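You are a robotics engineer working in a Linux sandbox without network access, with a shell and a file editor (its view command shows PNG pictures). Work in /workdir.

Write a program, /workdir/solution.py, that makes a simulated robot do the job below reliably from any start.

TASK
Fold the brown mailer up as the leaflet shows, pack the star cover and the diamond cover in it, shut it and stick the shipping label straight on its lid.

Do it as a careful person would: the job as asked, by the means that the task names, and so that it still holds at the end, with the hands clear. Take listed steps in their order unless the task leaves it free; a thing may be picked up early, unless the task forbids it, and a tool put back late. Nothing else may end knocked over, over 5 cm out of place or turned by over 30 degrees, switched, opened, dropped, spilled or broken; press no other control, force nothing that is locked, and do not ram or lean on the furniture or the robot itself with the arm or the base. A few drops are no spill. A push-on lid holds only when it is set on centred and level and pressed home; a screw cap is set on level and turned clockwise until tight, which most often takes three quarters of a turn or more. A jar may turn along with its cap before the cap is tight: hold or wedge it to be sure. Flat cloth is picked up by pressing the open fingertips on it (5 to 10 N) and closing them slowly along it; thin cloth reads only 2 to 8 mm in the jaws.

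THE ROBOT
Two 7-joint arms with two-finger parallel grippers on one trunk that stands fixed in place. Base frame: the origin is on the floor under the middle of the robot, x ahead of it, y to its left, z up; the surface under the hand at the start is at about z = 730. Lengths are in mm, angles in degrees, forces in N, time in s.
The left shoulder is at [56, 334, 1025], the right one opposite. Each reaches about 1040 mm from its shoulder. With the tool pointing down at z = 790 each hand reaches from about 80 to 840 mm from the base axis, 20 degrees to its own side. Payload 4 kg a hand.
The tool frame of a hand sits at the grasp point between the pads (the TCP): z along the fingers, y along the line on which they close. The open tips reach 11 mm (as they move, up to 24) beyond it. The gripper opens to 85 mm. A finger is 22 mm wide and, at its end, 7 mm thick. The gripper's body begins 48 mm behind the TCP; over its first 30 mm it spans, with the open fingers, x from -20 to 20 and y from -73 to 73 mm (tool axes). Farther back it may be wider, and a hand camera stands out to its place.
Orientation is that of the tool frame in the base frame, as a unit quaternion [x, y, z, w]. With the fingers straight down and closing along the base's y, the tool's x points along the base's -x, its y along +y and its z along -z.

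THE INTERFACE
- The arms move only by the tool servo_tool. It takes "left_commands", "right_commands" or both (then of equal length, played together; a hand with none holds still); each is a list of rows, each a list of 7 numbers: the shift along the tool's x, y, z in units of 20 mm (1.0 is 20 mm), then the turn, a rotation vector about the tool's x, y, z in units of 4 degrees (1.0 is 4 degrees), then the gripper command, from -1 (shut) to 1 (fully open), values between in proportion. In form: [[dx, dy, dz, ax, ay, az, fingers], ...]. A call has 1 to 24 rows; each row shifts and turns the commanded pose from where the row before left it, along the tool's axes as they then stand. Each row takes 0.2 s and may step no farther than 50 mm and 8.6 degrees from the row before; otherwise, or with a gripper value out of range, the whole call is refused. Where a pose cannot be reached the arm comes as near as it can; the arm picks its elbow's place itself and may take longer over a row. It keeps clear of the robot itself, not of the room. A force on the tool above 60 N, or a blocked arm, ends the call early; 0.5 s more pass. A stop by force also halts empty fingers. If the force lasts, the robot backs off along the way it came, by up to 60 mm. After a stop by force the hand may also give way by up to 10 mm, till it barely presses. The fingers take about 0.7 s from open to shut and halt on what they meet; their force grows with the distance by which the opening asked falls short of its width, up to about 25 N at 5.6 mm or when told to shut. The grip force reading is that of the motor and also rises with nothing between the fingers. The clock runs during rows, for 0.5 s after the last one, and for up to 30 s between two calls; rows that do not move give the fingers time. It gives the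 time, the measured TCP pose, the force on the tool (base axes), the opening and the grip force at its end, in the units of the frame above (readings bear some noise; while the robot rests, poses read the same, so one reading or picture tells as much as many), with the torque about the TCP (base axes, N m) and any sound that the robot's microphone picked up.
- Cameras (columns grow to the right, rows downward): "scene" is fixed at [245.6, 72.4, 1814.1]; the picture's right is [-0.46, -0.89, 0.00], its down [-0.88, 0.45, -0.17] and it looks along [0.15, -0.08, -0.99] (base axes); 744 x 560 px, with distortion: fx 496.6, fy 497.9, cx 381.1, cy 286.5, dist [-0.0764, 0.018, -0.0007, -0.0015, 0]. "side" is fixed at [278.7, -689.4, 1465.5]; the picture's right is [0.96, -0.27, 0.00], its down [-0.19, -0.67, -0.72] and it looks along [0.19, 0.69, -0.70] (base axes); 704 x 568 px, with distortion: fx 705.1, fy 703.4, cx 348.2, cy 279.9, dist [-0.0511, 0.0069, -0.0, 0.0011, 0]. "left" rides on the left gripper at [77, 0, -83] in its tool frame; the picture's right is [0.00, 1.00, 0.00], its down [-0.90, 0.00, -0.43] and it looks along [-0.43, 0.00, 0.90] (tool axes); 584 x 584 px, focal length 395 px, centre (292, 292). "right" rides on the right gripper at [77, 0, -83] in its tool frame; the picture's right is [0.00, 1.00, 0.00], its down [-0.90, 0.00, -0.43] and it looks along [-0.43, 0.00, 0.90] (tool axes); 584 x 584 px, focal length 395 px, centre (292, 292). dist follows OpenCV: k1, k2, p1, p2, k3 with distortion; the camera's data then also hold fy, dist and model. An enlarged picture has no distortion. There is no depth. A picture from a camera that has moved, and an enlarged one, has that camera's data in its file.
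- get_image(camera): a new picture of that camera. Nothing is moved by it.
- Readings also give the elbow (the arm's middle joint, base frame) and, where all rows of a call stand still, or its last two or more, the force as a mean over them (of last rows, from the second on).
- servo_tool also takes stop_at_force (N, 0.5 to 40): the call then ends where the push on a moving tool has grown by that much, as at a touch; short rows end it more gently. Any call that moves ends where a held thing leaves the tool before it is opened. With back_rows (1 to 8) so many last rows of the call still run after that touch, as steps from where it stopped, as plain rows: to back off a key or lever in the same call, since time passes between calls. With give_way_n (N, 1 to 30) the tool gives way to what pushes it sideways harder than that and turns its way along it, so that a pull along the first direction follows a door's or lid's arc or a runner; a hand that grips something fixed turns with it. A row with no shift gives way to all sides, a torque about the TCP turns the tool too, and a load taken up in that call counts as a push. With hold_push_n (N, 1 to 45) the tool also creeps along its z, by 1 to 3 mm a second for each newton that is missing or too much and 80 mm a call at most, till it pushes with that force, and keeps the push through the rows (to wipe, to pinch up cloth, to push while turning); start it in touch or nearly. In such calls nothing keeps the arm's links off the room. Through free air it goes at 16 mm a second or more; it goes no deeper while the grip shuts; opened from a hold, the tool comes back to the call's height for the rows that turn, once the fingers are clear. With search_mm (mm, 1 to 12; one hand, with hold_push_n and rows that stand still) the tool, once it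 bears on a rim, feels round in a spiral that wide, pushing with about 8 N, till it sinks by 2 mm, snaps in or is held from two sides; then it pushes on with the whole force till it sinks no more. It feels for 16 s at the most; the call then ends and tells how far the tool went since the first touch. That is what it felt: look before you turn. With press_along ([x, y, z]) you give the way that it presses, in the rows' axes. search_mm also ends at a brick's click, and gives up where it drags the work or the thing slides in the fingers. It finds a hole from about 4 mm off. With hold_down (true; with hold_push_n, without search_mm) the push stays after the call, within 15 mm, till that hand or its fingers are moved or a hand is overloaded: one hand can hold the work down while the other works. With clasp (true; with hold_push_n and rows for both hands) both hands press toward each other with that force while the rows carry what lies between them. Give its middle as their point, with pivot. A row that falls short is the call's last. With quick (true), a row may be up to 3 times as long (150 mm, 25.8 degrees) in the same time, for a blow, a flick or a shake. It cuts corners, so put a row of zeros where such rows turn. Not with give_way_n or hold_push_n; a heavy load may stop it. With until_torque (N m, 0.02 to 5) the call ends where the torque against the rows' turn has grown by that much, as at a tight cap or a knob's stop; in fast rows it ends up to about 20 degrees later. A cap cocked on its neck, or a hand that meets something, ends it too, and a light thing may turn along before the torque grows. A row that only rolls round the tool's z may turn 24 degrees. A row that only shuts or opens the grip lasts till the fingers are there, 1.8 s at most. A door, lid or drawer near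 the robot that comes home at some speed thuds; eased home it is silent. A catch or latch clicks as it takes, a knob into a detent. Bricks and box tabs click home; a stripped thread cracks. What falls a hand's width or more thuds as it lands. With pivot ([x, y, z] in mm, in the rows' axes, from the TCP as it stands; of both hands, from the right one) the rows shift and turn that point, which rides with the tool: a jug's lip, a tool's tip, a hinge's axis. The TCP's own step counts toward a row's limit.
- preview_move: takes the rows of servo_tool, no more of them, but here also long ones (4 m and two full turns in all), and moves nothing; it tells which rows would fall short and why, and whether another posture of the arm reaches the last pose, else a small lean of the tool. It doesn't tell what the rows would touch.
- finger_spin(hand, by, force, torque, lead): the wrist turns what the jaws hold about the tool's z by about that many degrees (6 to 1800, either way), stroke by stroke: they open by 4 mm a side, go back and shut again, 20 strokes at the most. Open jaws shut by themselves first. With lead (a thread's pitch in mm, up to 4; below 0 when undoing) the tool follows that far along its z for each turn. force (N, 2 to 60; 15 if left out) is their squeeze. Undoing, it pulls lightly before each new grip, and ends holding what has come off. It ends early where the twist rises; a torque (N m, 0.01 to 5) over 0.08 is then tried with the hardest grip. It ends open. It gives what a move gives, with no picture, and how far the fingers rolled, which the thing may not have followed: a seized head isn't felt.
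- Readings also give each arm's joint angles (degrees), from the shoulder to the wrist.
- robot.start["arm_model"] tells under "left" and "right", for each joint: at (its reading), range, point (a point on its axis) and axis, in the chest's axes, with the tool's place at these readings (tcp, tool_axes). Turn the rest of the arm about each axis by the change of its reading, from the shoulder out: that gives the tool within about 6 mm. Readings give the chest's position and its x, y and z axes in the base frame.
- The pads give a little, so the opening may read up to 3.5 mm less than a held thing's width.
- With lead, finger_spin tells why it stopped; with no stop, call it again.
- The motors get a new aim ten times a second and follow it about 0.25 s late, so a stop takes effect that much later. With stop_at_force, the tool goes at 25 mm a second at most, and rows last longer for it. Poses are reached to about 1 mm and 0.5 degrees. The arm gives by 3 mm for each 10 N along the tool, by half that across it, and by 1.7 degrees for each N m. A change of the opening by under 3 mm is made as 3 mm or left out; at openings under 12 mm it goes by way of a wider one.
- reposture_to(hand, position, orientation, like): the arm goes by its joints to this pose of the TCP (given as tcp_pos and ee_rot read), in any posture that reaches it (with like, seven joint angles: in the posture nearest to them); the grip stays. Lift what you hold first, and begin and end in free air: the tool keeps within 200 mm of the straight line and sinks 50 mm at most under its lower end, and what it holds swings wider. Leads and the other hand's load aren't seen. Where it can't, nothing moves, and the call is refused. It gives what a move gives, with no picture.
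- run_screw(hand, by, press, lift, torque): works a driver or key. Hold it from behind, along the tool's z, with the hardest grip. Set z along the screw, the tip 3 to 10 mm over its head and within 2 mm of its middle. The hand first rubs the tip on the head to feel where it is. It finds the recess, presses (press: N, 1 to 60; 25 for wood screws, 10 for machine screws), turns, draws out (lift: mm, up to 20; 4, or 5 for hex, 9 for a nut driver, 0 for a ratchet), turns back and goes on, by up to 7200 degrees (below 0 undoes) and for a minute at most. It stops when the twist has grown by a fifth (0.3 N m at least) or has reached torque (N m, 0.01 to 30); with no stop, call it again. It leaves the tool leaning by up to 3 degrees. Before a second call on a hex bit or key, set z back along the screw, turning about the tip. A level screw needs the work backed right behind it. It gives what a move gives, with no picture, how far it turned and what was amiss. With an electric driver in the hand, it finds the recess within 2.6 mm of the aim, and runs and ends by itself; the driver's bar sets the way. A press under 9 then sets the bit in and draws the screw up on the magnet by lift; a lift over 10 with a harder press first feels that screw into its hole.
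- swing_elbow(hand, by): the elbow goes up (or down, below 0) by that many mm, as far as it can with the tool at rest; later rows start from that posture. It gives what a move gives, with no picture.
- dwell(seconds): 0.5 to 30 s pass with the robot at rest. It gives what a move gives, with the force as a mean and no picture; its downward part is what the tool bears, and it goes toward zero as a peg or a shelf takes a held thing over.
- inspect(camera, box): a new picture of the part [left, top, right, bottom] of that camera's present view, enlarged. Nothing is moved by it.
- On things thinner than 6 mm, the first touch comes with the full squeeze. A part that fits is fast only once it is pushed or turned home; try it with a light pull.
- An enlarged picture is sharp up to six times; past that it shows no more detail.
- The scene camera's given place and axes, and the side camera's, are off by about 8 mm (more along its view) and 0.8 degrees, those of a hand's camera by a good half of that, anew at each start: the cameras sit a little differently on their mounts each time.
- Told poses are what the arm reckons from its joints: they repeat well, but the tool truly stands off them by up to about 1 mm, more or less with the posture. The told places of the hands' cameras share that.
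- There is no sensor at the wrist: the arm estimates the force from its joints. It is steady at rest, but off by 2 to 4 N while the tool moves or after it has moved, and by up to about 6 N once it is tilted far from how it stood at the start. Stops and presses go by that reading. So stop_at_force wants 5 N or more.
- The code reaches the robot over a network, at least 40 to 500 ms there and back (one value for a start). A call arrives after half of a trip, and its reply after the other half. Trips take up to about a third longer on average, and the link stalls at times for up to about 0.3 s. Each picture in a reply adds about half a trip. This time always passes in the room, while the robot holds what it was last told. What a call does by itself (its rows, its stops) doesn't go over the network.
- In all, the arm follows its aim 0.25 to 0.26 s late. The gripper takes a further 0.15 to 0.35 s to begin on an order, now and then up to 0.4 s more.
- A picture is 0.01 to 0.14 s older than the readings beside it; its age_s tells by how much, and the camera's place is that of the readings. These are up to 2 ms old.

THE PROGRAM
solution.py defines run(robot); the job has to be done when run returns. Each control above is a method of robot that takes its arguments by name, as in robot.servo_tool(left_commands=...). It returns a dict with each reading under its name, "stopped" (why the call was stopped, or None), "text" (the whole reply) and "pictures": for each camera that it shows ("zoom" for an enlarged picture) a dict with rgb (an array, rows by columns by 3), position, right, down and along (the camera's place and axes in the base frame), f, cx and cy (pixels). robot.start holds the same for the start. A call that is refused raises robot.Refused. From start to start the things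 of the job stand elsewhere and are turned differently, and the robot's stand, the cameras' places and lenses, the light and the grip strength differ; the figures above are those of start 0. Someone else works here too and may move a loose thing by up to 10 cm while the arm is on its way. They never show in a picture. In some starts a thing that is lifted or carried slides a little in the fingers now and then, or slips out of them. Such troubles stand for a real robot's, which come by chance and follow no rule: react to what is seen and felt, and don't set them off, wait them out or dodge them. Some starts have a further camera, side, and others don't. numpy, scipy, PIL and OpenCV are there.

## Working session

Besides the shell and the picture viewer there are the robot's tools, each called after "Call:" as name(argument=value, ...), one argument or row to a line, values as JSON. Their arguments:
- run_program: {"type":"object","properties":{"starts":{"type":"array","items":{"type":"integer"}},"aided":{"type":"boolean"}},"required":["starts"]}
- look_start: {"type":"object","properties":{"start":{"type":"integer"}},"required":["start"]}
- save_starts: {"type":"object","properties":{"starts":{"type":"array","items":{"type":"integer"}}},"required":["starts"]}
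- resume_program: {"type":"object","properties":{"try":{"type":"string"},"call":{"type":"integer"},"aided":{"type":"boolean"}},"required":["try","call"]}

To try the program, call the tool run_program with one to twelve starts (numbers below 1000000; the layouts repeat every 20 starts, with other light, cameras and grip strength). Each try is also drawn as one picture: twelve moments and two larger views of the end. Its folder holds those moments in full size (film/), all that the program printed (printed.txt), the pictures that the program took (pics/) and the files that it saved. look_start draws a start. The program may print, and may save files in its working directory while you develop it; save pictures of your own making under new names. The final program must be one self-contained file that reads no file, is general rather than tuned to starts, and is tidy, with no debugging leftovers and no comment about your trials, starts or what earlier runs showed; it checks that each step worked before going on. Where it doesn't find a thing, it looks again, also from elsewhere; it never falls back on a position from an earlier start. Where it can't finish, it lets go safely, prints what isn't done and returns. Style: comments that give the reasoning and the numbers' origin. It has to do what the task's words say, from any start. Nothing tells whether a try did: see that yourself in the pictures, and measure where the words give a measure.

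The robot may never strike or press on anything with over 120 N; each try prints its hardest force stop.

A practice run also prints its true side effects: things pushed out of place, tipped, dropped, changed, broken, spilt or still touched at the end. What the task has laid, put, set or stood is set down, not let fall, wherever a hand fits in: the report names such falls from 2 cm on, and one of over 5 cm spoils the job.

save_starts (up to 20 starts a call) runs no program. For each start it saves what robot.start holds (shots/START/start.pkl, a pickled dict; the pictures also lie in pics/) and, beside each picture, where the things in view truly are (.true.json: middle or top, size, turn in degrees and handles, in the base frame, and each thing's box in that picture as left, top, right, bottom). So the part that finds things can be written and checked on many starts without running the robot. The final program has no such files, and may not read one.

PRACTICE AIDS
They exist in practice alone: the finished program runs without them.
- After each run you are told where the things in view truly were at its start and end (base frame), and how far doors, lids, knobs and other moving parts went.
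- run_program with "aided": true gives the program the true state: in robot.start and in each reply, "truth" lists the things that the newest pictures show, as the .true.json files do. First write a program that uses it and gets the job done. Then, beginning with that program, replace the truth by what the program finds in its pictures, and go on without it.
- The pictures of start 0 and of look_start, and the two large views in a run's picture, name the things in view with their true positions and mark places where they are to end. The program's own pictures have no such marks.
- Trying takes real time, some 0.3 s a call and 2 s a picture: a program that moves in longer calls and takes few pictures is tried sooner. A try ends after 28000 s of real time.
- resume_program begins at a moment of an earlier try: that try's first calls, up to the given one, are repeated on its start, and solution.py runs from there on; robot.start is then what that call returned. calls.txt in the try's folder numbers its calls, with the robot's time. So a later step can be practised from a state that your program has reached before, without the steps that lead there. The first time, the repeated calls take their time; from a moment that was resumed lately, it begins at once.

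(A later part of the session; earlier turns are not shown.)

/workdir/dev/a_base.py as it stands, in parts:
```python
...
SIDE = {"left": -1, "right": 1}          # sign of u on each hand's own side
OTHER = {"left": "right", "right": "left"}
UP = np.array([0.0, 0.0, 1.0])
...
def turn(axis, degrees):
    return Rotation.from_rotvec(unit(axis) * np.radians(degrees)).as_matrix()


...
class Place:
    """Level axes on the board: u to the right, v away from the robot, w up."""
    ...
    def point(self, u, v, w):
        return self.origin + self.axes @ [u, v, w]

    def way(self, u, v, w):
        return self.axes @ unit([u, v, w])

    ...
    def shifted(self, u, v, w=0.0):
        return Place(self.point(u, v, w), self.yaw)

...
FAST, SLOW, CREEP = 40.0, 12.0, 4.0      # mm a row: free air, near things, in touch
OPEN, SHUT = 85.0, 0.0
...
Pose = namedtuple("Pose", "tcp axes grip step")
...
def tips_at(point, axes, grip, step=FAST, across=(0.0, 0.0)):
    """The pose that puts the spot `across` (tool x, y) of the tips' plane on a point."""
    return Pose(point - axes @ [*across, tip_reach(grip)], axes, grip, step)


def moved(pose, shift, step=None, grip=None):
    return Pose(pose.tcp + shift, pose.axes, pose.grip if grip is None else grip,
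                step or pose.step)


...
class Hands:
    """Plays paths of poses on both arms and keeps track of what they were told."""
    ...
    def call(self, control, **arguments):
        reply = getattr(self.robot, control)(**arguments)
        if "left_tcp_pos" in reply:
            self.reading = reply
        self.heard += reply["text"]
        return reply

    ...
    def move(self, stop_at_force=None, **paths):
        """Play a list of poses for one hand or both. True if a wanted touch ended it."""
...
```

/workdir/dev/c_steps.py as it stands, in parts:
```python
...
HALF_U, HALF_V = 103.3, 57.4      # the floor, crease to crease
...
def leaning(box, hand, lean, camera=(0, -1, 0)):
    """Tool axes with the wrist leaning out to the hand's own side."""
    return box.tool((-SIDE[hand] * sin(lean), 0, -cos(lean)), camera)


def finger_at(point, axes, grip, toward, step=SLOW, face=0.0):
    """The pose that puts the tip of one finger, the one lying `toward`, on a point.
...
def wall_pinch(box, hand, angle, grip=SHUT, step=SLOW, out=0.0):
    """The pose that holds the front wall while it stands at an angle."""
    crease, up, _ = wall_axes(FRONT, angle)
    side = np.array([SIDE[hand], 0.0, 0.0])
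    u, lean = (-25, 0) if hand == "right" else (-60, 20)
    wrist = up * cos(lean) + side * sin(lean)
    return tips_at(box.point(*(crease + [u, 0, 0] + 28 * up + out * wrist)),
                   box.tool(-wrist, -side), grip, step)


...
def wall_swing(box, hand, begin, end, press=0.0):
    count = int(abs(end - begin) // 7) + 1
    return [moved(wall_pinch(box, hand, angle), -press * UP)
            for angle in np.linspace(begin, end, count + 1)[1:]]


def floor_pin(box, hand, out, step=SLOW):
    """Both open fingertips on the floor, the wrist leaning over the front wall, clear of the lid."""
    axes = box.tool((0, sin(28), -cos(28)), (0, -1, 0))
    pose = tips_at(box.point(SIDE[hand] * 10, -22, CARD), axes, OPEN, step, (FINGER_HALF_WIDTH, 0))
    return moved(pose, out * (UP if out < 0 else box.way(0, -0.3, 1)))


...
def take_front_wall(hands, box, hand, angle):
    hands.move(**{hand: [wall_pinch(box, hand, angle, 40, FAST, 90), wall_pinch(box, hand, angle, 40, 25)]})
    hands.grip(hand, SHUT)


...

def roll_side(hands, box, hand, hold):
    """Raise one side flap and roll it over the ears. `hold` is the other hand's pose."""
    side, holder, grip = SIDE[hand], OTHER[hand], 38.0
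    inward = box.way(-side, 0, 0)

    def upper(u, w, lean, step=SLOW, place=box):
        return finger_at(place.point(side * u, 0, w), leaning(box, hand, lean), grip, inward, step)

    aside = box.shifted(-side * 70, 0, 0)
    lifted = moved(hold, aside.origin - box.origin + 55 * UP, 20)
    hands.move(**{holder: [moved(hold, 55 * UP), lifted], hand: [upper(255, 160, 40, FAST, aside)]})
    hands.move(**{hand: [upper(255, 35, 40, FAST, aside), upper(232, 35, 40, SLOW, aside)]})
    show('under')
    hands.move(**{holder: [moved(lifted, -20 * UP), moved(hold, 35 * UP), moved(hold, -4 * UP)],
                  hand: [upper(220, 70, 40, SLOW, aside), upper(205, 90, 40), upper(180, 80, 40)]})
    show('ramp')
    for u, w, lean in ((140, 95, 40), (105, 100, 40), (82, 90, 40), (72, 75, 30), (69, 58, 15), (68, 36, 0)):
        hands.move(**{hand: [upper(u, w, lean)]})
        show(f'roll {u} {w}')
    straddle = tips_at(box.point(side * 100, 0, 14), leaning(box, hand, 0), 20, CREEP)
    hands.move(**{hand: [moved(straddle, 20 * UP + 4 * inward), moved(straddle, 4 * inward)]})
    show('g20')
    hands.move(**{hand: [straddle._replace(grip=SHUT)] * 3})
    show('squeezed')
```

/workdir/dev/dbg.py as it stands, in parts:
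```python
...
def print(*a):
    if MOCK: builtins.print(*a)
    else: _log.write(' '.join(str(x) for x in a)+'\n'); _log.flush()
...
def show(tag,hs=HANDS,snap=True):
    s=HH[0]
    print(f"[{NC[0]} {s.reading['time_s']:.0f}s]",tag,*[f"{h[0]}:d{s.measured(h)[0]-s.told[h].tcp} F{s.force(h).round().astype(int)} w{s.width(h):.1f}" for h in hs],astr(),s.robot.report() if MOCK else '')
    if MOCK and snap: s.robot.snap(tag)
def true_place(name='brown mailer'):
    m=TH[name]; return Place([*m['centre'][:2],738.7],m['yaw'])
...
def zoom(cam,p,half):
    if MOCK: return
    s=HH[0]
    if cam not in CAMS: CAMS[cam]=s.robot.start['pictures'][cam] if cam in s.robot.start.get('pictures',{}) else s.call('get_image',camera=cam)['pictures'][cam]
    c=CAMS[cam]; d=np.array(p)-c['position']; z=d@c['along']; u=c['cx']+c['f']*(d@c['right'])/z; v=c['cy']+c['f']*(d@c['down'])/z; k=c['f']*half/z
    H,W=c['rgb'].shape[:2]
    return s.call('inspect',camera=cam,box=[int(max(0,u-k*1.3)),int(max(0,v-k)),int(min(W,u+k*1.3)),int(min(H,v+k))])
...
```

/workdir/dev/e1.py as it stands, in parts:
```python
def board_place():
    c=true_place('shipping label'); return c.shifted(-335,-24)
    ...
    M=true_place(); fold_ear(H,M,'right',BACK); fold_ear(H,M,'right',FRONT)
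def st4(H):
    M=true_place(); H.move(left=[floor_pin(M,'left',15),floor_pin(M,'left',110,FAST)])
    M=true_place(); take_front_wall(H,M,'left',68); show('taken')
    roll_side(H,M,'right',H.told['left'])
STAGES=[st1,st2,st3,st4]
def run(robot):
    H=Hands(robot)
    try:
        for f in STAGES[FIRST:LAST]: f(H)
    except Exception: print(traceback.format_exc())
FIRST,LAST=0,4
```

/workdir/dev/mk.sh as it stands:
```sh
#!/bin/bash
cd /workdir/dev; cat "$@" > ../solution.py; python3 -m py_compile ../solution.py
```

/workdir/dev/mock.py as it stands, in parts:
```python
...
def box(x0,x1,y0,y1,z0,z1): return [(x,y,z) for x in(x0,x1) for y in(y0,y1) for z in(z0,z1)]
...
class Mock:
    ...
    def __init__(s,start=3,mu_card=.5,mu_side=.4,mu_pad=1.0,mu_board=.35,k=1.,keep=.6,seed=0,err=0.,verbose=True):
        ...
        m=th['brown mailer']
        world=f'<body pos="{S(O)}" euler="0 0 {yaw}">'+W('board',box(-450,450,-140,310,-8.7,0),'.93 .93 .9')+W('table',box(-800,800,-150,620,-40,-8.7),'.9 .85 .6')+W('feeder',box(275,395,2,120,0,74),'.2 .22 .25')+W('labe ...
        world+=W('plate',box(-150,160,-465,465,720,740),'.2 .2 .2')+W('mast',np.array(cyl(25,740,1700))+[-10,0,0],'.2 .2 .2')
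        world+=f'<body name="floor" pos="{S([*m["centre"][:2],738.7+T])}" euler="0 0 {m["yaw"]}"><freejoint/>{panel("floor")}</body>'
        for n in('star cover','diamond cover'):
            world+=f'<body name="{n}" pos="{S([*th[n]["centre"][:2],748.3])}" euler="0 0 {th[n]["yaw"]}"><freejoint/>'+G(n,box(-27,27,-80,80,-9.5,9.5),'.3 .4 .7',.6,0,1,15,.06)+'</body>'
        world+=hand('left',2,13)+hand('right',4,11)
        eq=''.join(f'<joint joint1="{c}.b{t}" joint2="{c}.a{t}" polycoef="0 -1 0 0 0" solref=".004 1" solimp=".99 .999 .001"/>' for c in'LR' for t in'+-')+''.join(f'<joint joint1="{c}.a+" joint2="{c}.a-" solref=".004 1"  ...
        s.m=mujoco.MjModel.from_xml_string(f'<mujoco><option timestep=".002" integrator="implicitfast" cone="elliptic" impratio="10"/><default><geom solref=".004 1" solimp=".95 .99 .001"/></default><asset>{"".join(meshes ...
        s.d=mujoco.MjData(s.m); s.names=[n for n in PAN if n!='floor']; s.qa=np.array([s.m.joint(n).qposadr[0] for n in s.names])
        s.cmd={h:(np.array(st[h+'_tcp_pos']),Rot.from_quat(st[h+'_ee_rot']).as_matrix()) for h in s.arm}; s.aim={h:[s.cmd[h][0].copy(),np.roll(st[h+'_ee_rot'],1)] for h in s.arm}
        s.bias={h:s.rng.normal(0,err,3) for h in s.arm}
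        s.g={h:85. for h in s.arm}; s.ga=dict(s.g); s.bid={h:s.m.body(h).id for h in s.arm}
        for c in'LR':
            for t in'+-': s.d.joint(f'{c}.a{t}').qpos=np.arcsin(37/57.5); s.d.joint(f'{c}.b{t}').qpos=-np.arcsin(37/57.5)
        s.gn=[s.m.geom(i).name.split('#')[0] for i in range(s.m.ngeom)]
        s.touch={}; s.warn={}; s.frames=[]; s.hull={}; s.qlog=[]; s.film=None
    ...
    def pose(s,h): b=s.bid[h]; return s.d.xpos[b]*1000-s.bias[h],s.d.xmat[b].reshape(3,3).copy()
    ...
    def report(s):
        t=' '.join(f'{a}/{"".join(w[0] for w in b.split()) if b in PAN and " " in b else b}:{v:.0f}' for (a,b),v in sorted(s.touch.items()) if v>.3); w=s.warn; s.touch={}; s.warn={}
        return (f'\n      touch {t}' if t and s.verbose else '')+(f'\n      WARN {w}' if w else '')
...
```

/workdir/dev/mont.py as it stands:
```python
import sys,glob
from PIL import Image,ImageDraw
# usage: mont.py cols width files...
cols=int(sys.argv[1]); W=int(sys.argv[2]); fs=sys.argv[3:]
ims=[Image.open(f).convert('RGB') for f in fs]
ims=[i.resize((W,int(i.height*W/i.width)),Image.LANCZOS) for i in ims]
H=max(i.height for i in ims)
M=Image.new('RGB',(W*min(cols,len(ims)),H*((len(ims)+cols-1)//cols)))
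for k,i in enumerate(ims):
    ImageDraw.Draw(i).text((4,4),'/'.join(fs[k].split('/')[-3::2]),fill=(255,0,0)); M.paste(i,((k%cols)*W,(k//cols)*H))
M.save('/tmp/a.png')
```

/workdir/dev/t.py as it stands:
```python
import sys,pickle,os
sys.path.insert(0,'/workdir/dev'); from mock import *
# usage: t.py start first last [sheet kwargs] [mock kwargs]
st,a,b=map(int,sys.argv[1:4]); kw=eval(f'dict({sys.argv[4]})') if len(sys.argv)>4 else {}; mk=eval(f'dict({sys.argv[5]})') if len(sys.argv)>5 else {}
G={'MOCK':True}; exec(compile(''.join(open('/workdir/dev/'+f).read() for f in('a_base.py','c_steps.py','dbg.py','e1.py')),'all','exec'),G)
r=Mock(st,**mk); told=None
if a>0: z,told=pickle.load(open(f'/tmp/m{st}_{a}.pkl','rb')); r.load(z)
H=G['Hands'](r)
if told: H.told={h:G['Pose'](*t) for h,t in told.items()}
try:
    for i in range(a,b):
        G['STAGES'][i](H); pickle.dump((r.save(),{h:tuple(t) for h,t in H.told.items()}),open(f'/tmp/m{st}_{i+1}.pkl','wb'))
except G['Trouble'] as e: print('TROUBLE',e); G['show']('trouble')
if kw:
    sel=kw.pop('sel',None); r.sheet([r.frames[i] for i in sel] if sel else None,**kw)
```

View /tmp/a.png

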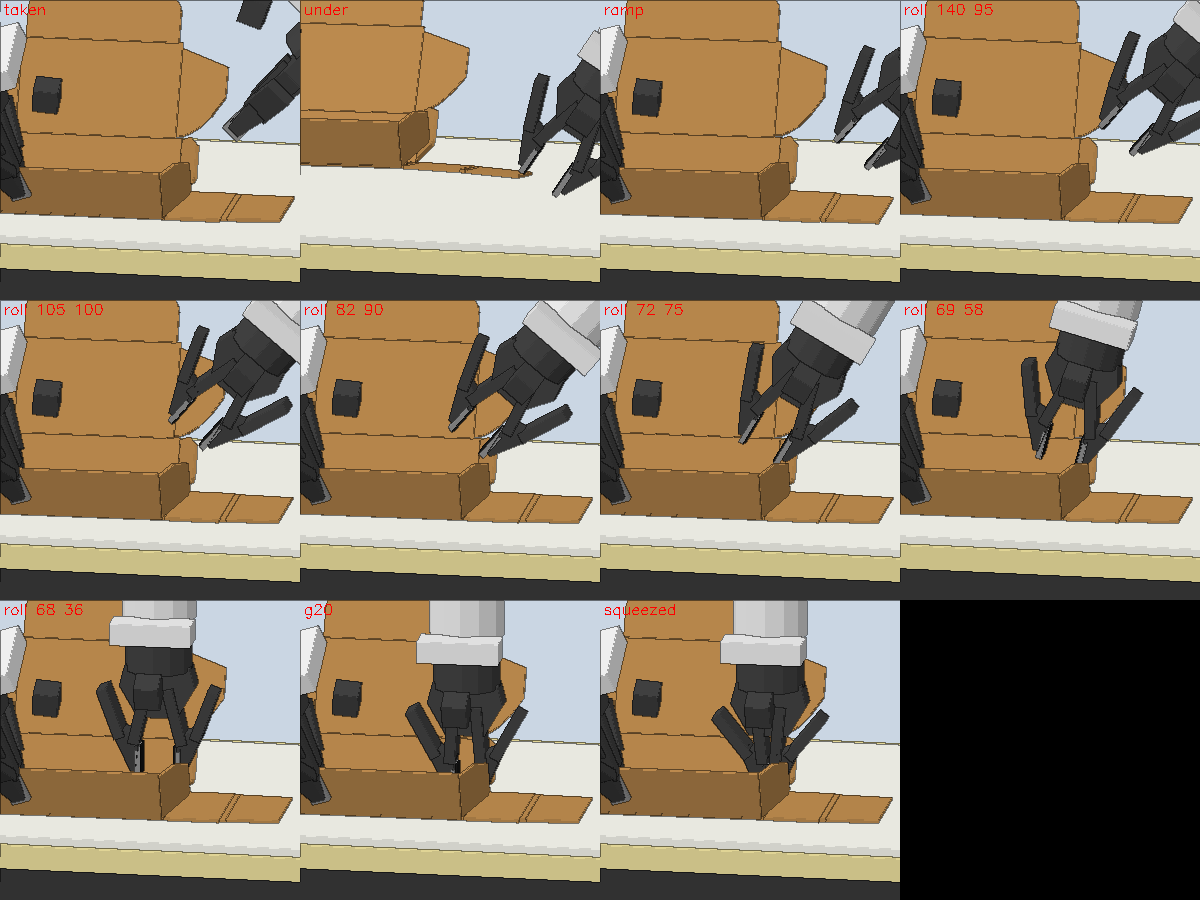

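```bash
cd /workdir/dev; python3 - <<'EOF'
s=open('c_steps.py').read()
s=s.replace("else (-60, 20)","else (-65, 10)")
i=s.index("def roll_side")
s=s[:i]+'''def tipped(box, pose, side, angle):
    """A holding pose, turned about the floor's far edge so that this side rises."""
    edge, swing = box.point(-side * HALF_U, 0, 0), turn(box.way(0, -side, 0), angle)
    return pose._replace(tcp=edge + swing @ (pose.tcp - edge), axes=swing @ pose.axes, step=SLOW)


def roll_pose(box, hand, u, w, lean, step=SLOW):
    """The half-open hand with the tip of its upper finger at u (from the middle) and w."""
    return finger_at(box.point(SIDE[hand] * u, 0, w), leaning(box, hand, lean), 38.0,
                     box.way(-SIDE[hand], 0, 0), step)


def raise_side(hands, box, hand, hold, hold_tipped):
    """The other hand tips the box; this one gets under the side flap and ploughs it upright."""
    holder = OTHER[hand]
    hands.move(**{holder: [tipped(box, hold_tipped, SIDE[hand], 19)],
                  hand: [roll_pose(box, hand, 250, 110, 40, FAST)]})
    hands.move(**{hand: [roll_pose(box, hand, 240, 85, 40, 25), roll_pose(box, hand, 225, 85, 40)]})
    show('under')
    hands.move(**{holder: [moved(hold, -3 * UP)], hand: [roll_pose(box, hand, 165, 85, 40)]})
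    show('ramp')
    for u, w, lean in ((135, 92, 40), (105, 95, 40), (82, 88, 40)):
        hands.move(**{hand: [roll_pose(box, hand, u, w, lean)]})
        show(f'roll {u} {w}')


def roll_side(hands, box, hand):
    inward = box.way(-SIDE[hand], 0, 0)
    for u, w, lean in ((72, 75, 30), (69, 58, 15), (68, 36, 0)):
        hands.move(**{hand: [roll_pose(box, hand, u, w, lean)]})
        show(f'roll {u} {w}')
    straddle = tips_at(box.point(SIDE[hand] * 100, 0, 14), leaning(box, hand, 0), 22, CREEP)
    hands.move(**{hand: [moved(straddle, 20 * UP + 5 * inward), moved(straddle, 5 * inward)]})
    show('g20')
    return straddle
'''
open('c_steps.py','w').write(s)
s=open('e1.py').read()
i=s.index("def st4"); j=s.index("STAGES")
s=s[:i]+'''def st4(H):
    M=true_place(); H.move(left=[floor_pin(M,'left',15),floor_pin(M,'left',100,FAST)],right=[roll_pose(M,'right',250,130,40,FAST)])
    M=true_place(); take_front_wall(H,M.shifted(0,-8),'left',76); show('taken')
    B=board_place(); W=Place(B.point(-5,np.clip(500-B.origin[0],-60,130),0),B.yaw)
    H.move(left=[wall_pinch(W,'left',76)]); show('shifted'); M=true_place(); Q=W
    raise_side(H,M,'right',wall_pinch(Q,'left',68),wall_pinch(Q,'left',80))
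    H.move(left=wall_swing(Q,'left',68,88,3)); show('front up')
def st5(H):
    M=true_place()
    s=roll_side(H,M,'right')
    H.move(right=[s._replace(grip=SHUT)]*3); show('squeezed')
'''+s[j:].replace("st4]","st4,st5]")
s=s.replace("-60,100","-60,50")
open('e1.py','w').write(s)
s=open('mock.py').read()
s=s.replace('kp=\\"100\\"','kp=\\"60\\"').replace('kp="100"','kp="60"').replace("if v>.3)","if v>.3 and not (a[1:4]=='pad' and v>20) and not (b=='floor' and a[1:4]=='fin'))")
open('mock.py','w').write(s)
EOF
python3 t.py 3 3 5 "az=20,el=35,half=150,at=(70,0,70),size=300,sel=range(2,13)"
```

```text
[3 94s] taken l:d[-0.5  0.1  1.5] F[-1  0  4] w2.5 r:d[-0. -0. -0.] F[0 0 0] w38.0 M[455, -19, 740] -88.5 t0 bw=62 fw=76 lbe=62 lfe=62 l=-1 rbe=61 rfe=62 
[4 96s] shifted l:d[-0.2 -0.   0.3] F[0 0 1] w2.5 r:d[-0. -0. -0.] F[0 0 0] w38.0 M[500, -25, 741] -90.1 t1 bw=62 fw=75 lbe=62 lfe=62 l=-1 rbe=61 rfe=62 
[6 98s] under l:d[-0.   0.1  0.3] F[0 0 1] w1.8 r:d[ 0.  -2.3 10.2] F[ 0  3 36] w36.0 M[501, -15, 766] -88.8 t13 bw=62 fw=77 lbe=61 lfe=62 low=13 l=-1 rbe=61 rfe=62 row=-1 
      touch Rfin-/feeder:51 Rfol-/feeder:84
[7 100s] ramp l:d[-0.2  0.1  0.4] F[0 0 1] w2.5 r:d[ 0. -0. -0.] F[0 0 0] w38.0 M[499, -24, 741] -89.7 t0 bw=62 fw=68 lbe=62 lfe=62 l=-1 rbe=61 rfe=62 
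      touch Rfol-/feeder:50
[8 101s] roll 135 92 l:d[-0.1 -0.   0. ] F[0 0 0] w2.5 r:d[-0. -0. -0.] F[0 0 0] w38.0 M[498, -24, 741] -90.0 t1 bw=62 fw=67 lbe=62 lfe=62 l=-1 rbe=61 rfe=62 
[9 102s] roll 105 95 l:d[-0.1 -0.   0. ] F[0 0 0] w2.5 r:d[ 0. -0. -0.] F[0 0 0] w38.0 M[498, -25, 742] -90.4 t1 bw=62 fw=67 lbe=62 lfe=62 l=-1 rbe=61 rfe=62 row=-1 
[10 103s] roll 82 88 l:d[ 0. -0.  0.] F[0 0 0] w1.0 r:d[-0. -0. -0.] F[0 0 0] w38.0 M[498, -25, 742] -90.3 t1 bw=62 fw=67 lbe=62 lfe=62 l=-1 rbe=61 rfe=62 row=-1 
[11 104s] front up l:d[-0.1  0.1  0.5] F[0 0 1] w2.4 r:d[-0. -0. -0.] F[0 0 0] w38.0 M[500, -24, 742] -90.0 t2 bw=62 fw=86 lbe=62 lfe=62 l=-1 rbe=61 rfe=62 
[12 105s] roll 72 75 l:d[-0.1  0.1  0.5] F[0 0 1] w1.5 r:d[0.  0.  0.1] F[0 0 0] w38.0 M[500, -24, 743] -90.0 t2 bw=62 fw=86 lbe=62 lfe=62 l=-1 rbe=61 rfe=62 
[13 106s] roll 69 58 l:d[0.  0.1 0.5] F[0 0 1] w2.4 r:d[ 0. -0.  0.] F[0 0 0] w38.0 M[500, -24, 743] -90.1 t3 bw=62 fw=85 lbe=62 lfe=62 l=-1 rbe=61 rfe=62 
[14 107s] roll 68 36 l:d[0.  0.1 0.5] F[0 0 1] w1.6 r:d[0. 0. 0.] F[0 0 0] w38.0 M[500, -24, 744] -90.3 t3 bw=62 fw=84 lbe=61 lfe=62 l=-1 rbe=61 rfe=62 
[15 109s] g20 l:d[-0.1  0.1  0.4] F[0 0 1] w2.4 r:d[0.  0.  0.1] F[0 0 0] w22.0 M[499, -24, 745] -90.1 t5 bw=62 fw=83 lbe=62 lfe=62 l=-1 rbe=61 rfe=61 
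[16 110s] squeezed l:d[-0.1  0.1  0.4] F[0 0 1] w2.5 r:d[0.  0.  0.1] F[0 0 0] w0.0 M[499, -24, 746] -90.0 t5 bw=62 fw=82 lbe=62 lfe=62 l=-1 rbe=61 rfe=61 
      touch Rcou-/rfe:1
```

View /tmp/a.png

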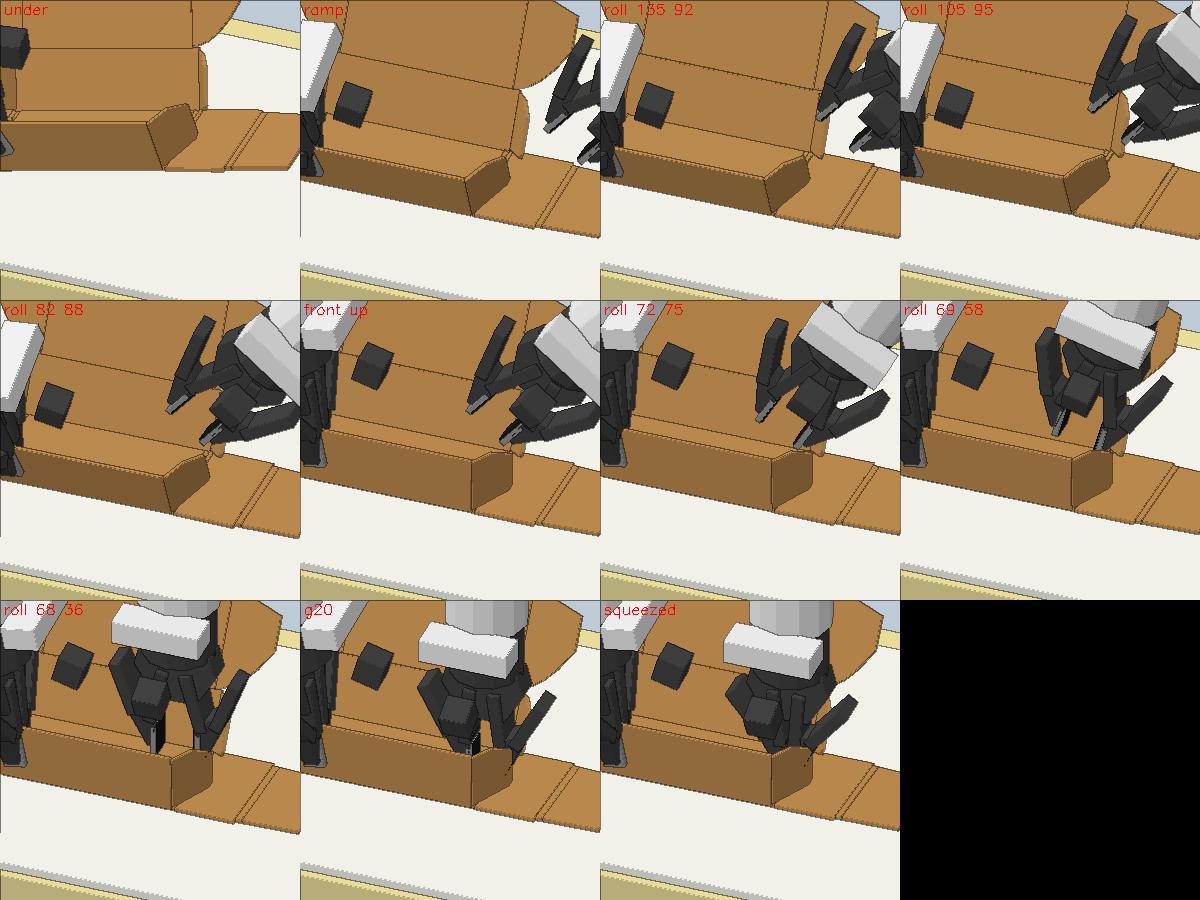

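```bash
cd /workdir/dev; python3 - <<'EOF'
s=open('c_steps.py').read()
i=s.index("    holder = OTHER[hand]\n    hands.move(**{holder: [tipped"); j=s.index("def roll_side")
s=s[:i]+'''    holder = OTHER[hand]

    def blade(u, w, step):
        return tips_at(box.point(SIDE[hand] * u, 0, w), leaning(box, hand, 35, UP), SHUT, step)

    hands.move(**{holder: [tipped(box, hold_tipped, SIDE[hand], 19)], hand: [blade(268, 105, FAST)]})
    hands.move(**{hand: [blade(236, 50, 25), blade(208, 50, SLOW)]})
    show('under')
    hands.move(**{holder: [moved(hold, -3 * UP)], hand: [blade(175, 70, SLOW)]})
    show('ramp')
    turned = tips_at(box.point(SIDE[hand] * 150, 0, 82), leaning(box, hand, 40), SHUT, SLOW)
    hands.move(**{hand: [turned, roll_pose(box, hand, 135, 92, 40)]})
    show('turned')
    for u, w, lean in ((105, 95, 40), (82, 88, 40)):
        hands.move(**{hand: [roll_pose(box, hand, u, w, lean)]})
        show(f'roll {u} {w}')


'''+s[j:]
open('c_steps.py','w').write(s)
s=open('e1.py').read()
s=s.replace("right=[roll_pose(M,'right',250,130,40,FAST)]","right=[tips_at(M.point(250,0,130),leaning(M,'right',35,UP),SHUT)]").replace("B.point(-5,","B.point(-14,")
open('e1.py','w').write(s)
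EOF
python3 t.py 3 3 5 | cut -c1-230; sed -i 's/FIRST,LAST=.*/FIRST,LAST=0,3/' e1.py; ./mk.sh a_base.py c_steps.py dbg.py e1.py
```

```text
[3 92s] taken l:d[-0.3  0.2  1.7] F[0 0 5] w2.4 r:d[-0.  0.  0.] F[0 0 0] w0.0 M[455, -19, 740] -88.7 t0 bw=62 fw=76 lbe=62 lfe=62 l=-1 rbe=61 rfe=62 
[4 94s] shifted l:d[-0.1 -0.   0.3] F[0 0 1] w2.3 r:d[-0.  0.  0.] F[0 0 0] w0.0 M[500, -16, 741] -90.0 t0 bw=62 fw=75 lbe=62 lfe=62 l=-1 rbe=61 rfe=62 
[6 96s] under l:d[0.  0.1 0.2] F[0 0 1] w2.3 r:d[-0.  -0.1  0. ] F[0 0 0] w0.0 M[501, -6, 765] -89.0 t13 bw=62 fw=78 lbe=61 lfe=62 low=13 l=-1 rbe=61 rfe=62 riw=1 row=2 rwt=1 
[7 98s] ramp l:d[-0.1  0.3  0.2] F[0 1 0] w2.5 r:d[-0.  -0.3 -0.1] F[ 0 -1  0] w0.0 M[499, -15, 740] -89.8 t0 bw=62 fw=68 lbe=62 lfe=62 l=-1 rbe=61 rfe=65 riw=9 row=43 rwt=11 
      touch Rfin+/riw:1 Rfin-/riw:3 Rfol+/riw:1 Rfol-/right inner wall tab:0
[8 101s] turned l:d[-0.1  0.4  0.4] F[0 2 1] w2.4 r:d[-0.  -0.5  0.2] F[ 0 -2  0] w37.9 M[498, -17, 744] -90.6 t2 bw=59 fw=68 lbe=62 lfe=62 low=2 l=-1 rbe=74 rfe=78 riw=12 row=64 rwt=16 
      touch Rfin+/riw:2 Rfin-/riw:0 Rfol+/riw:2
[9 102s] roll 105 95 l:d[-0.1  0.4  0. ] F[0 2 0] w2.4 r:d[ 0.  -0.6  0.4] F[ 0 -2  1] w37.9 M[498, -16, 743] -90.4 t2 bw=58 fw=68 lbe=62 lfe=62 low=2 l=-1 rbe=82 rfe=84 riw=17 row=76 rwt=27 
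      touch Rfin+/riw:2
[10 103s] roll 82 88 l:d[-0.2  0.4 -0.3] F[-1  2 -1] w2.3 r:d[ 0.1 -0.7  0.6] F[ 1 -2  1] w38.0 M[498, -15, 741] -90.2 t0 bw=59 fw=68 lbe=62 lfe=62 l=-1 rbe=85 rfe=86 riw=27 row=82 rwt=38 
      touch Rfin+/riw:2 Rpad+/riw:3
[11 104s] front up l:d[-0.2  0.4 -0.2] F[-1  2 -1] w2.4 r:d[ 0.1 -0.9  1.2] F[ 0 -2  3] w38.3 M[500, -14, 741] -90.1 t1 bw=60 fw=87 lbe=62 lfe=62 l=-1 rbe=84 rfe=88 riw=28 row=81 rwt=37 
      touch Rfin+/riw:1 Rpad+/riw:4 Rpad-/row:5
[12 105s] roll 72 75 l:d[-0.3  0.6 -0.3] F[-1  4 -1] w2.5 r:d[ 0.2 -1.2  2.2] F[ 1 -3  6] w38.6 M[500, -13, 741] -90.0 t0 bw=60 fw=88 lbe=62 lfe=62 l=-1 rbe=88 rfe=89 riw=38 row=87 rwt=43 
      touch Rfin+/riw:1 Rpad+/riw:3 Rpad-/row:18
[13 106s] roll 69 58 l:d[-0.2  0.6 -0.3] F[-1  3 -1] w2.4 r:d[ 0.1 -0.7  1.8] F[ 0 -3  5] w38.3 M[500, -13, 741] -89.9 t0 bw=61 fw=88 lbe=62 lfe=62 l=-1 rbe=89 rfe=89 riw=54 row=87 rwt=57 
      touch Rpad+/riw:4 Rpad-/row:4
[14 107s] roll 68 36 l:d[-0.1  0.5 -0.4] F[-1  3 -2] w2.4 r:d[ 0.1 -0.4  2.8] F[ 0 -2  8] w38.6 M[500, -13, 741] -89.8 t0 bw=62 fw=88 lbe=62 lfe=62 l=-1 rbe=88 rfe=89 riw=83 row=88 rwt=54 
      touch Rpad+/riw:5 Rpad-/row:3
[15 110s] g20 l:d[ 0.1 -0.4 -0.7] F[ 1 -2 -2] w2.5 r:d[-0.   0.3  3.6] F[ 0  2 10] w23.0 M[500, -14, 740] -90.0 t0 bw=62 fw=88 lbe=62 lfe=62 l=-1 rbe=89 rfe=89 riw=111 row=88 rwt=54 
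      touch Rpad+/riw:9
[16 111s] squeezed l:d[ 0.   0.1 -0.5] F[ 0  1 -2] w2.5 r:d[-0.  -0.2  1.8] F[ 0 -1  5] w8.2 M[500, -14, 740] -90.0 t0 bw=62 fw=88 lbe=62 lfe=62 l=-1 rbe=90 rfe=89 riw=115 row=89 rwt=65 
```

Call:
run_program(
  starts=[3],
  aided=true,
)

```text
start 3: the program ran to its end; ended at 98 s after 30 calls; force stops 0; side effects: po box is still touched; picture: runs/015_start3/film.png
truly, at the start (base frame, mm): brown mailer middle [447.0, -30.0, 740.0], turned -90.0 degrees; star cover middle [477.0, 260.0, 748.0], turned -90.0 degrees; brown mailer inside top [451.0, -30.0, 742.0], turned -90.0 degrees; diamond cover middle [477.0, 350.0, 748.0], turned -90.0 degrees; shipping label middle [471.0, -365.0, 814.0], turned -90.0 degrees; brown mailer right back ear middle [535.0, -155.0, 740.0], turned to 0.0 degrees (shut 90.0, open 0.0); brown mailer left inner wall middle [447.0, 174.0, 740.0], turned to 0.0 degrees (shut 90.0, open 0.0); brown mailer left wall top middle [447.0, 140.0, 740.0], turned to 0.0 degrees (shut 90.0, open 0.0); brown mailer right outer wall middle [447.0, -165.0, 740.0], turned to -0.0 degrees (shut 90.0, open 0.0); brown mailer left back ear middle [535.0, 95.0, 740.0], turned to 0.0 degrees (shut 90.0, open 0.0); brown mailer right lid wing middle [624.0, -145.0, 740.0], turned to 0.0 degrees (shut 90.0, open 0.0); brown mailer left outer wall middle [447.0, 105.0, 740.0], turned to -0.0 degrees (shut 90.0, open 0.0); brown mailer right wall top middle [447.0, -200.0, 740.0], turned to 0.0 degrees (shut 90.0, open 0.0); brown mailer back wall middle [536.0, -30.0, 740.0], turned to -0.0 degrees (shut 90.0, open 0.0); white work board middle [532.0, -30.0, 734.0], turned -90.0 degrees; brown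 mailer right inner wall middle [447.0, -234.0, 740.0], turned to 0.0 degrees (shut 90.0, open 0.0)
truly, at the end (base frame, mm): brown mailer middle [472.0, -32.0, 740.0], turned -94.0 degrees; star cover middle [477.0, 260.0, 748.0], turned -90.0 degrees; brown mailer inside top [476.0, -33.0, 742.0], turned -94.0 degrees; diamond cover middle [477.0, 350.0, 748.0], turned -90.0 degrees; shipping label middle [472.0, -365.0, 814.0], turned -90.0 degrees; brown mailer front wall middle [405.0, -27.0, 770.0], turned to 71.8 degrees (shut 90.0, open 0.0); white work board middle [532.0, -30.0, 734.0], turned -90.0 degrees; brown mailer back wall middle [542.0, -38.0, 769.0], turned to 65.9 degrees (shut 90.0, open 0.0); brown mailer left front ear middle [435.0, 82.0, 776.0], turned to 63.0 degrees (shut 90.0, open 0.0); brown mailer right inner wall middle [456.0, -236.0, 743.0], turned to 1.3 degrees (shut 90.0, open 0.0); brown mailer right front ear middle [418.0, -140.0, 776.0], turned to 62.1 degrees (shut 90.0, open 0.0); brown mailer right wall top middle [459.0, -202.0, 741.0], turned to 1.2 degrees (shut 90.0, open 0.0); brown mailer right outer wall middle [462.0, -167.0, 741.0], turned to 0.7 degrees (shut 90.0, open 0.0); brown mailer left back ear middle [530.0, 75.0, 777.0], turned to 62.9 degrees (shut 90.0, open 0.0); brown mailer right back ear middle [513.0, -148.0, 777.0], turned to 61.3 degrees (shut 90.0, open 0.0); brown mailer left outer wall middle [482.0, 102.0, 740.0], turned to 0.0 degrees (shut 90.0, open 0.0)
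truly, parts that move: brown mailer right back ear turns from 90 (shut) to 0 (open) degrees: 0 at the start, -1.4 to 114.6 on the way, 61.3 at the end; brown mailer left inner wall turns from 90 (shut) to 0 (open) degrees: 0 at the start, 0 to 0.4 on the way, 0.4 at the end; brown mailer left wall top turns from 90 (shut) to 0 (open) degrees: 0 at the start, 0 to 5.6 on the way, 1.3 at the end; brown mailer right outer wall turns from 90 (shut) to 0 (open) degrees: -0 at the start, -0 to 2.2 on the way, 0.7 at the end; brown mailer left back ear turns from 90 (shut) to 0 (open) degrees: 0 at the start, 0 to 115.2 on the way, 62.9 at the end; brown mailer right lid wing turns from 90 (shut) to 0 (open) degrees: 0 at the start, 0 to 0 on the way, 0 at the end; brown mailer left outer wall turns from 90 (shut) to 0 (open) degrees: -0 at the start, -7.3 to 1.7 on the way, 0 at the end; brown mailer right wall top turns from 90 (shut) to 0 (open) degrees: 0 at the start, 0 to 1.2 on the way, 1.2 at the end
```

```bash
cd /workdir; cat $(ls -d runs/*|tail -1)/log.txt
```

```text
[1 4s] slid M[420, -30, 740] -90.0 t0  
  goal [412.  -30.  738.7] -90.0
[2 7s] slid M[415, -30, 740] -90.0 t0  
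  goal [412.  -30.  738.7] -90.0
[3 10s] ready l:d[-0.2 -0.3  9. ] F[-5  2 20] w51.7 r:d[-0.4 -0.4 -0.1] F[0 2 2] w64.3 M[415, -30, 740] -90.0 t0  
[4 14s] pushed l:d[ 0.  -0.6  9. ] F[-5  2 20] w51.7 r:d[-2.  -0.4  0.3] F[-3  0  1] w65.3 M[416, -30, 740] -90.0 t0 fw=72 
  stopped: stopped in row 4 (left hand): the held thing left the tool; the commanded pose is now the measured one
[7 20s] pinched l:d[0.  0.7 0. ] F[-3 -2  0] w50.0 r:d[-0.4 -0.4  0.7] F[1 0 1] w2.7 M[416, -31, 741] -90.0 t0 fw=74 
[8 23s] 114 l:d[-0.2  0.1 -0.4] F[-4 -1  0] w50.0 r:d[0.2 0.5 1.4] F[ 0 -1  2] w2.7 M[471, -20, 741] -90.0 t0 fw=113 
[10 29s] lifted l:d[-0.1 -0.4  0.4] F[-4 -2  0] w0.0 r:d[-0.9 -0.2  0.6] F[2 1 0] w2.7 M[470, -13, 810] -90.0 t14 fw=48 
[11 30s] under l:d[-0.3  0.4  0. ] F[-3  1 -2] w0.0 r:d[ 0.4 -3.5 -0.4] F[2 0 0] w3.1 M[468, -29, 811] -95.0 t13 fw=48 lbe=2 llw=2 
[12 33s] first push l:d[4.9 3.3 0.3] F[ 3  5 -1] w0.0 r:d[-3.5 -0.7  4.8] F[-8 -5  8] w4.1 M[460, -24, 767] -93.0 t27 bw=5 fw=139 lbe=24 lfe=-4 llw=-27 l=-4 rfe=-4 
[13 35s] prop l:d[-1.5 -0.5 -0.9] F[-6  0 -2] w0.0 r:d[ 1.5 -1.6  1.1] F[ 4 -2  4] w4.4 M[470, -29, 754] -95.0 t14 bw=2 fw=83 lbe=19 lfe=-2 llw=-15 rfe=-2 
[15 42s] pinned l:d[-0.9 -0.1 -2.9] F[ -3   2 -10] w0.0 r:d[-1.3 -1.6 12.8] F[-7 -2 35] w86.0 M[473, -33, 747] -95.0 t6 bw=21 fw=71 lbe=22 lfe=-1 llw=-10 low=2 rfe=-1 row=2 
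[16 45s] second push l:d[8.6 1.  6.5] F[9 0 0] w0.0 r:d[-1.1  1.4 12. ] F[-6 -1 27] w86.4 M[472, -32, 744] -95.0 t2 bw=118 fw=71 lbe=17 lfe=-1 llw=-10 low=-7 lwt=6 rfe=-1 row=2 
[18 57s] back up l:d[ 0.3 -1.5  0. ] F[-3 -1 -1] w0.0 r:d[-1.  -0.4  8.7] F[-4 -1 23] w86.7 M[472, -32, 740] -94.0 t0 bw=66 fw=71 lbe=9 lfe=-1 llw=-10 lwt=1 rfe=-1 
[21 67s] ear l:d[-0.4 -0.3  0.7] F[-3 -1 -1] w0.0 M[472, -32, 740] -94.0 t0 bw=66 fw=71 lbe=63 lfe=-1 llw=-10 lwt=1 rbe=-1 rfe=-1 
[23 74s] ear l:d[ 0.3 -0.7  0.5] F[-4  0 -2] w0.0 M[472, -32, 740] -94.0 t0 bw=66 fw=72 lbe=63 lfe=63 llw=-10 lwt=1 rbe=-1 rfe=-1 
  stopped: stopped in row 4 (right hand): the held thing left the tool; the commanded pose is now the measured one
[26 82s] swapped l:d[-1.5 -1.2  9.2] F[-10   2  19] w85.7 r:d[-0.2 -0.3  0.9] F[-2  3  1] w0.0 M[472, -32, 740] -94.0 t0 bw=66 fw=72 lbe=63 lfe=63 llw=-10 lwt=1 rbe=-1 rfe=-1 riw=1 rwt=1 
[28 90s] ear r:d[ 0.   1.1 -0.4] F[-2  2  0] w0.0 M[472, -32, 740] -94.0 t0 bw=66 fw=72 lbe=63 lfe=63 llw=-10 lwt=1 rbe=61 rfe=-1 riw=1 rwt=1 
[30 98s] ear r:d[-0.2  1.1 -0.8] F[-1  2  0] w0.0 M[472, -32, 740] -94.0 t0 bw=66 fw=72 lbe=63 lfe=63 llw=-10 lwt=1 rbe=61 rfe=62 riw=1 rwt=1 
```

View /workdir/runs/015_start3/film.png

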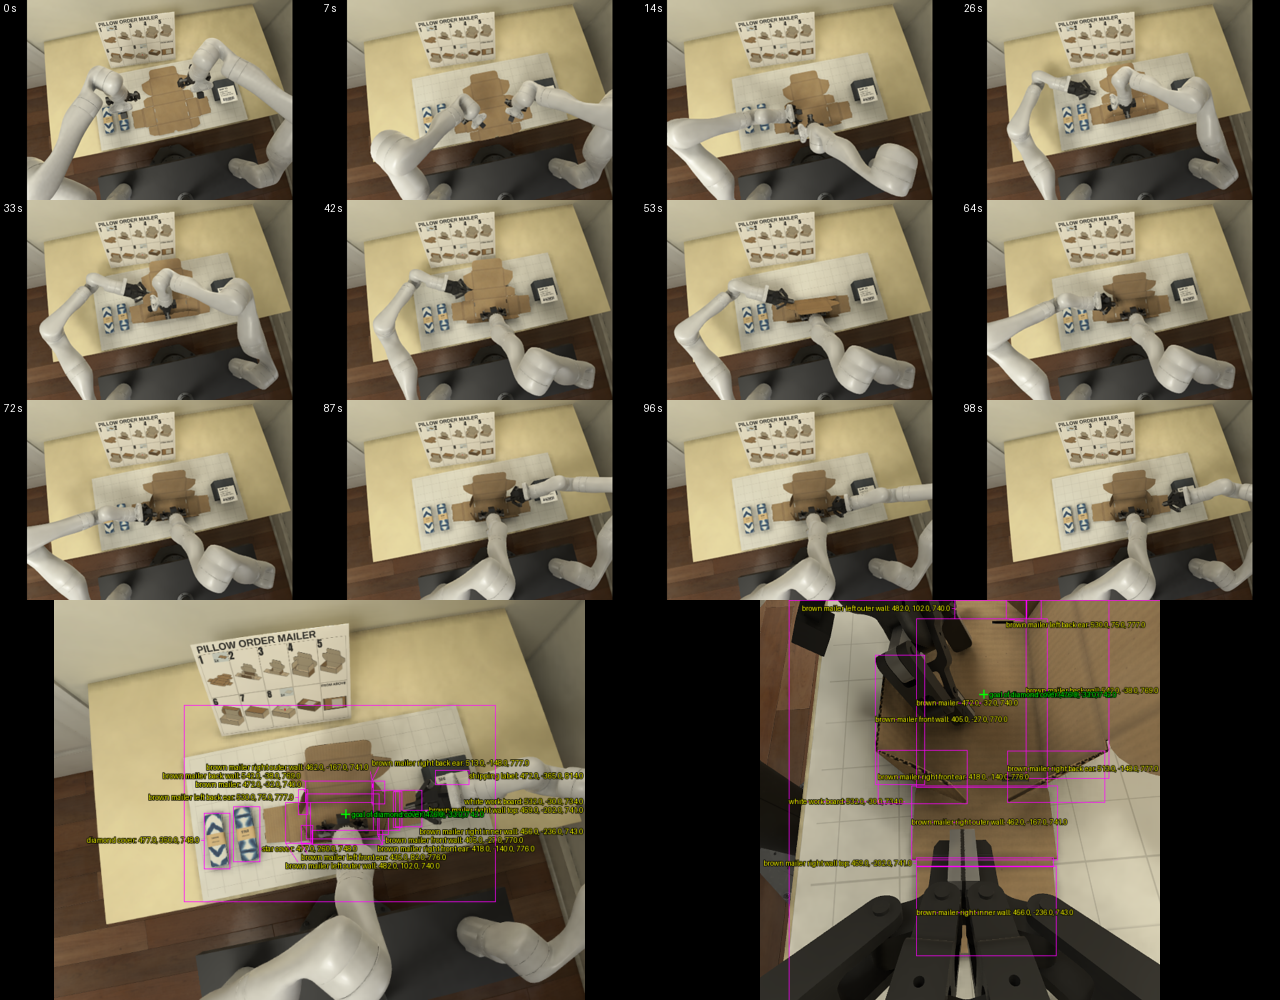

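```bash
cd /workdir/dev; python3 - <<'EOF'
s=open('e1.py').read()
i=s.index("def run(robot)")
s=s[:i]
open('e1.py','w').write(s)
open('run_dev.py','w').write('''
def run(robot):
    H=Hands(robot); NC[0]=CALL0
    for h,t in (TOLD or {}).items(): H.told[h]=Pose(np.array(t[0]),np.array(t[1]),t[2],t[3])
    try:
        for i in range(FIRST,min(LAST,len(STAGES))):
            STAGES[i](H); print(f'--- stage {i+1} ends at call {NC[0]}')
            open(f'stage{i+1}.txt','w').write(f'CALL0={NC[0]}\\nTOLD='+repr({h:(t.tcp.tolist(),t.axes.tolist(),float(t.grip),float(t.step)) for h,t in H.told.items()})+'\\n')
    except Exception: print(traceback.format_exc()[-600:]); show('error')
''')
open('go.sh','w').write('''#!/bin/bash
# go.sh first last [run number to resume]
cd /workdir/dev
( cat a_base.py c_steps.py dbg.py e1.py run_dev.py; echo "FIRST,LAST=$1,$2"; echo "CALL0=0; TOLD=None"; [ -n "$3" ] && cat ../runs/$3_*/stage$1.txt ) > ../solution.py
python3 -m py_compile ../solution.py; grep ^CALL0 ../solution.py | tail -1
''')
open('log.sh','w').write('''#!/bin/bash
cd /workdir; for d in $(ls -d runs/*|tail -${1:-1}); do echo $d; cat $d/log.txt; done; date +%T
d=$(ls -d runs/*|tail -1); f=$(ls $d/pics/*.png | grep -v /000_); [ -n "$f" ] && python3 dev/mont.py ${2:-3} ${3:-400} $f
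''')
s=open('e1.py').read()
s=s.replace("H.move(left=wall_swing(Q,'left',68,88,3)); show('front up')","H.move(left=wall_swing(Q,'left',68,88,3)); show('front up'); zoom('side',M.point(90,0,50),110)")
s=s.replace("    H.move(right=[s._replace(grip=SHUT)]*3); show('squeezed')","    zoom('side',M.point(90,0,50),110); H.move(right=[s._replace(grip=SHUT)]*3); show('squeezed'); zoom('side',M.point(90,0,50),110); H.call('get_image',camera='right')")
open('e1.py','w').write(s)
EOF
chmod +x *.sh; ./go.sh 3 5; cat >> ../solution.py <<'EOF'
CALL0=30
_s4=STAGES[3]
def _f(H): H.told['left']=moved(H.told['left'],-9*UP); _s4(H)
STAGES[3]=_f
EOF
```

```text
CALL0=0; TOLD=None
```

Call:
resume_program(
  try="015_start3",
  call=30,
  aided=true,
)

```text
start 3: the program ran to its end; ended at 130 s after 21 calls; force stops 0; side effects: po box front is still touched; po box right side is still touched; po box right inner is still touched; picture: runs/016_start3/film.png
truly, at the start (base frame, mm): brown mailer middle [447.0, -30.0, 740.0], turned -90.0 degrees; star cover middle [477.0, 260.0, 748.0], turned -90.0 degrees; brown mailer inside top [451.0, -30.0, 742.0], turned -90.0 degrees; diamond cover middle [477.0, 350.0, 748.0], turned -90.0 degrees; shipping label middle [471.0, -365.0, 814.0], turned -90.0 degrees; brown mailer right back ear middle [535.0, -155.0, 740.0], turned to 0.0 degrees (shut 90.0, open 0.0); brown mailer left inner wall middle [447.0, 174.0, 740.0], turned to 0.0 degrees (shut 90.0, open 0.0); brown mailer left wall top middle [447.0, 140.0, 740.0], turned to 0.0 degrees (shut 90.0, open 0.0); brown mailer right outer wall middle [447.0, -165.0, 740.0], turned to -0.0 degrees (shut 90.0, open 0.0); brown mailer left back ear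 middle [535.0, 95.0, 740.0], turned to 0.0 degrees (shut 90.0, open 0.0); brown mailer right lid wing middle [624.0, -145.0, 740.0], turned to 0.0 degrees (shut 90.0, open 0.0); brown mailer left outer wall middle [447.0, 105.0, 740.0], turned to -0.0 degrees (shut 90.0, open 0.0); brown mailer right wall top middle [447.0, -200.0, 740.0], turned to 0.0 degrees (shut 90.0, open 0.0); brown mailer back wall middle [536.0, -30.0, 740.0], turned to -0.0 degrees (shut 90.0, open 0.0); white work board middle [532.0, -30.0, 734.0], turned -90.0 degrees; brown mailer right inner wall middle [447.0, -234.0, 740.0], turned to 0.0 degrees (shut 90.0, open 0.0)
truly, at the end (base frame, mm): brown mailer middle [502.0, -17.0, 740.0], turned -90.0 degrees; star cover middle [477.0, 260.0, 748.0], turned -90.0 degrees; brown mailer inside top [506.0, -17.0, 742.0], turned -90.0 degrees; diamond cover middle [477.0, 350.0, 748.0], turned -90.0 degrees; shipping label middle [472.0, -365.0, 814.0], turned -90.0 degrees; brown mailer right outer wall middle [502.0, -122.0, 772.0], turned to 87.9 degrees (shut 90.0, open 0.0); brown mailer right inner wall middle [502.0, -94.0, 794.0], turned to 101.1 degrees (shut 90.0, open 0.0); brown mailer right wall top middle [502.0, -121.0, 807.0], turned to 22.2 degrees (shut 90.0, open 0.0); brown mailer right front ear middle [469.0, -117.0, 772.0], turned to 89.3 degrees (shut 90.0, open 0.0); brown mailer right back ear middle [553.0, -118.0, 779.0], turned to 88.3 degrees (shut 90.0, open 0.0); brown mailer left front ear middle [467.0, 95.0, 772.0], turned to 62.8 degrees (shut 90.0, open 0.0); brown mailer front wall middle [444.0, -17.0, 772.0], turned to 87.6 degrees (shut 90.0, open 0.0); white work board middle [532.0, -30.0, 734.0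], turned -90.0 degrees; brown mailer left outer wall middle [503.0, 118.0, 744.0], turned to 6.2 degrees (shut 90.0, open 0.0); brown mailer back wall middle [576.0, -17.0, 768.0], turned to 59.9 degrees (shut 90.0, open 0.0); brown mailer left back ear middle [556.0, 94.0, 778.0], turned to 62.6 degrees (shut 90.0, open 0.0)
truly, parts that move: brown mailer right back ear turns from 90 (shut) to 0 (open) degrees: 0 at the start, -1.4 to 114.6 on the way, 88.3 at the end; brown mailer left inner wall turns from 90 (shut) to 0 (open) degrees: 0 at the start, 0 to 0.4 on the way, 0.4 at the end; brown mailer left wall top turns from 90 (shut) to 0 (open) degrees: 0 at the start, 0 to 5.6 on the way, 1 at the end; brown mailer right outer wall turns from 90 (shut) to 0 (open) degrees: -0 at the start, -0 to 97.2 on the way, 87.9 at the end; brown mailer left back ear turns from 90 (shut) to 0 (open) degrees: 0 at the start, 0 to 115.2 on the way, 62.6 at the end; brown mailer right lid wing turns from 90 (shut) to 0 (open) degrees: 0 at the start, 0 to 0 on the way, 0 at the end; brown mailer left outer wall turns from 90 (shut) to 0 (open) degrees: -0 at the start, -7.3 to 18.6 on the way, 6.2 at the end; brown mailer right wall top turns from 90 (shut) to 0 (open) degrees: 0 at the start, 0 to 52.9 on the way, 22.2 at the end
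```

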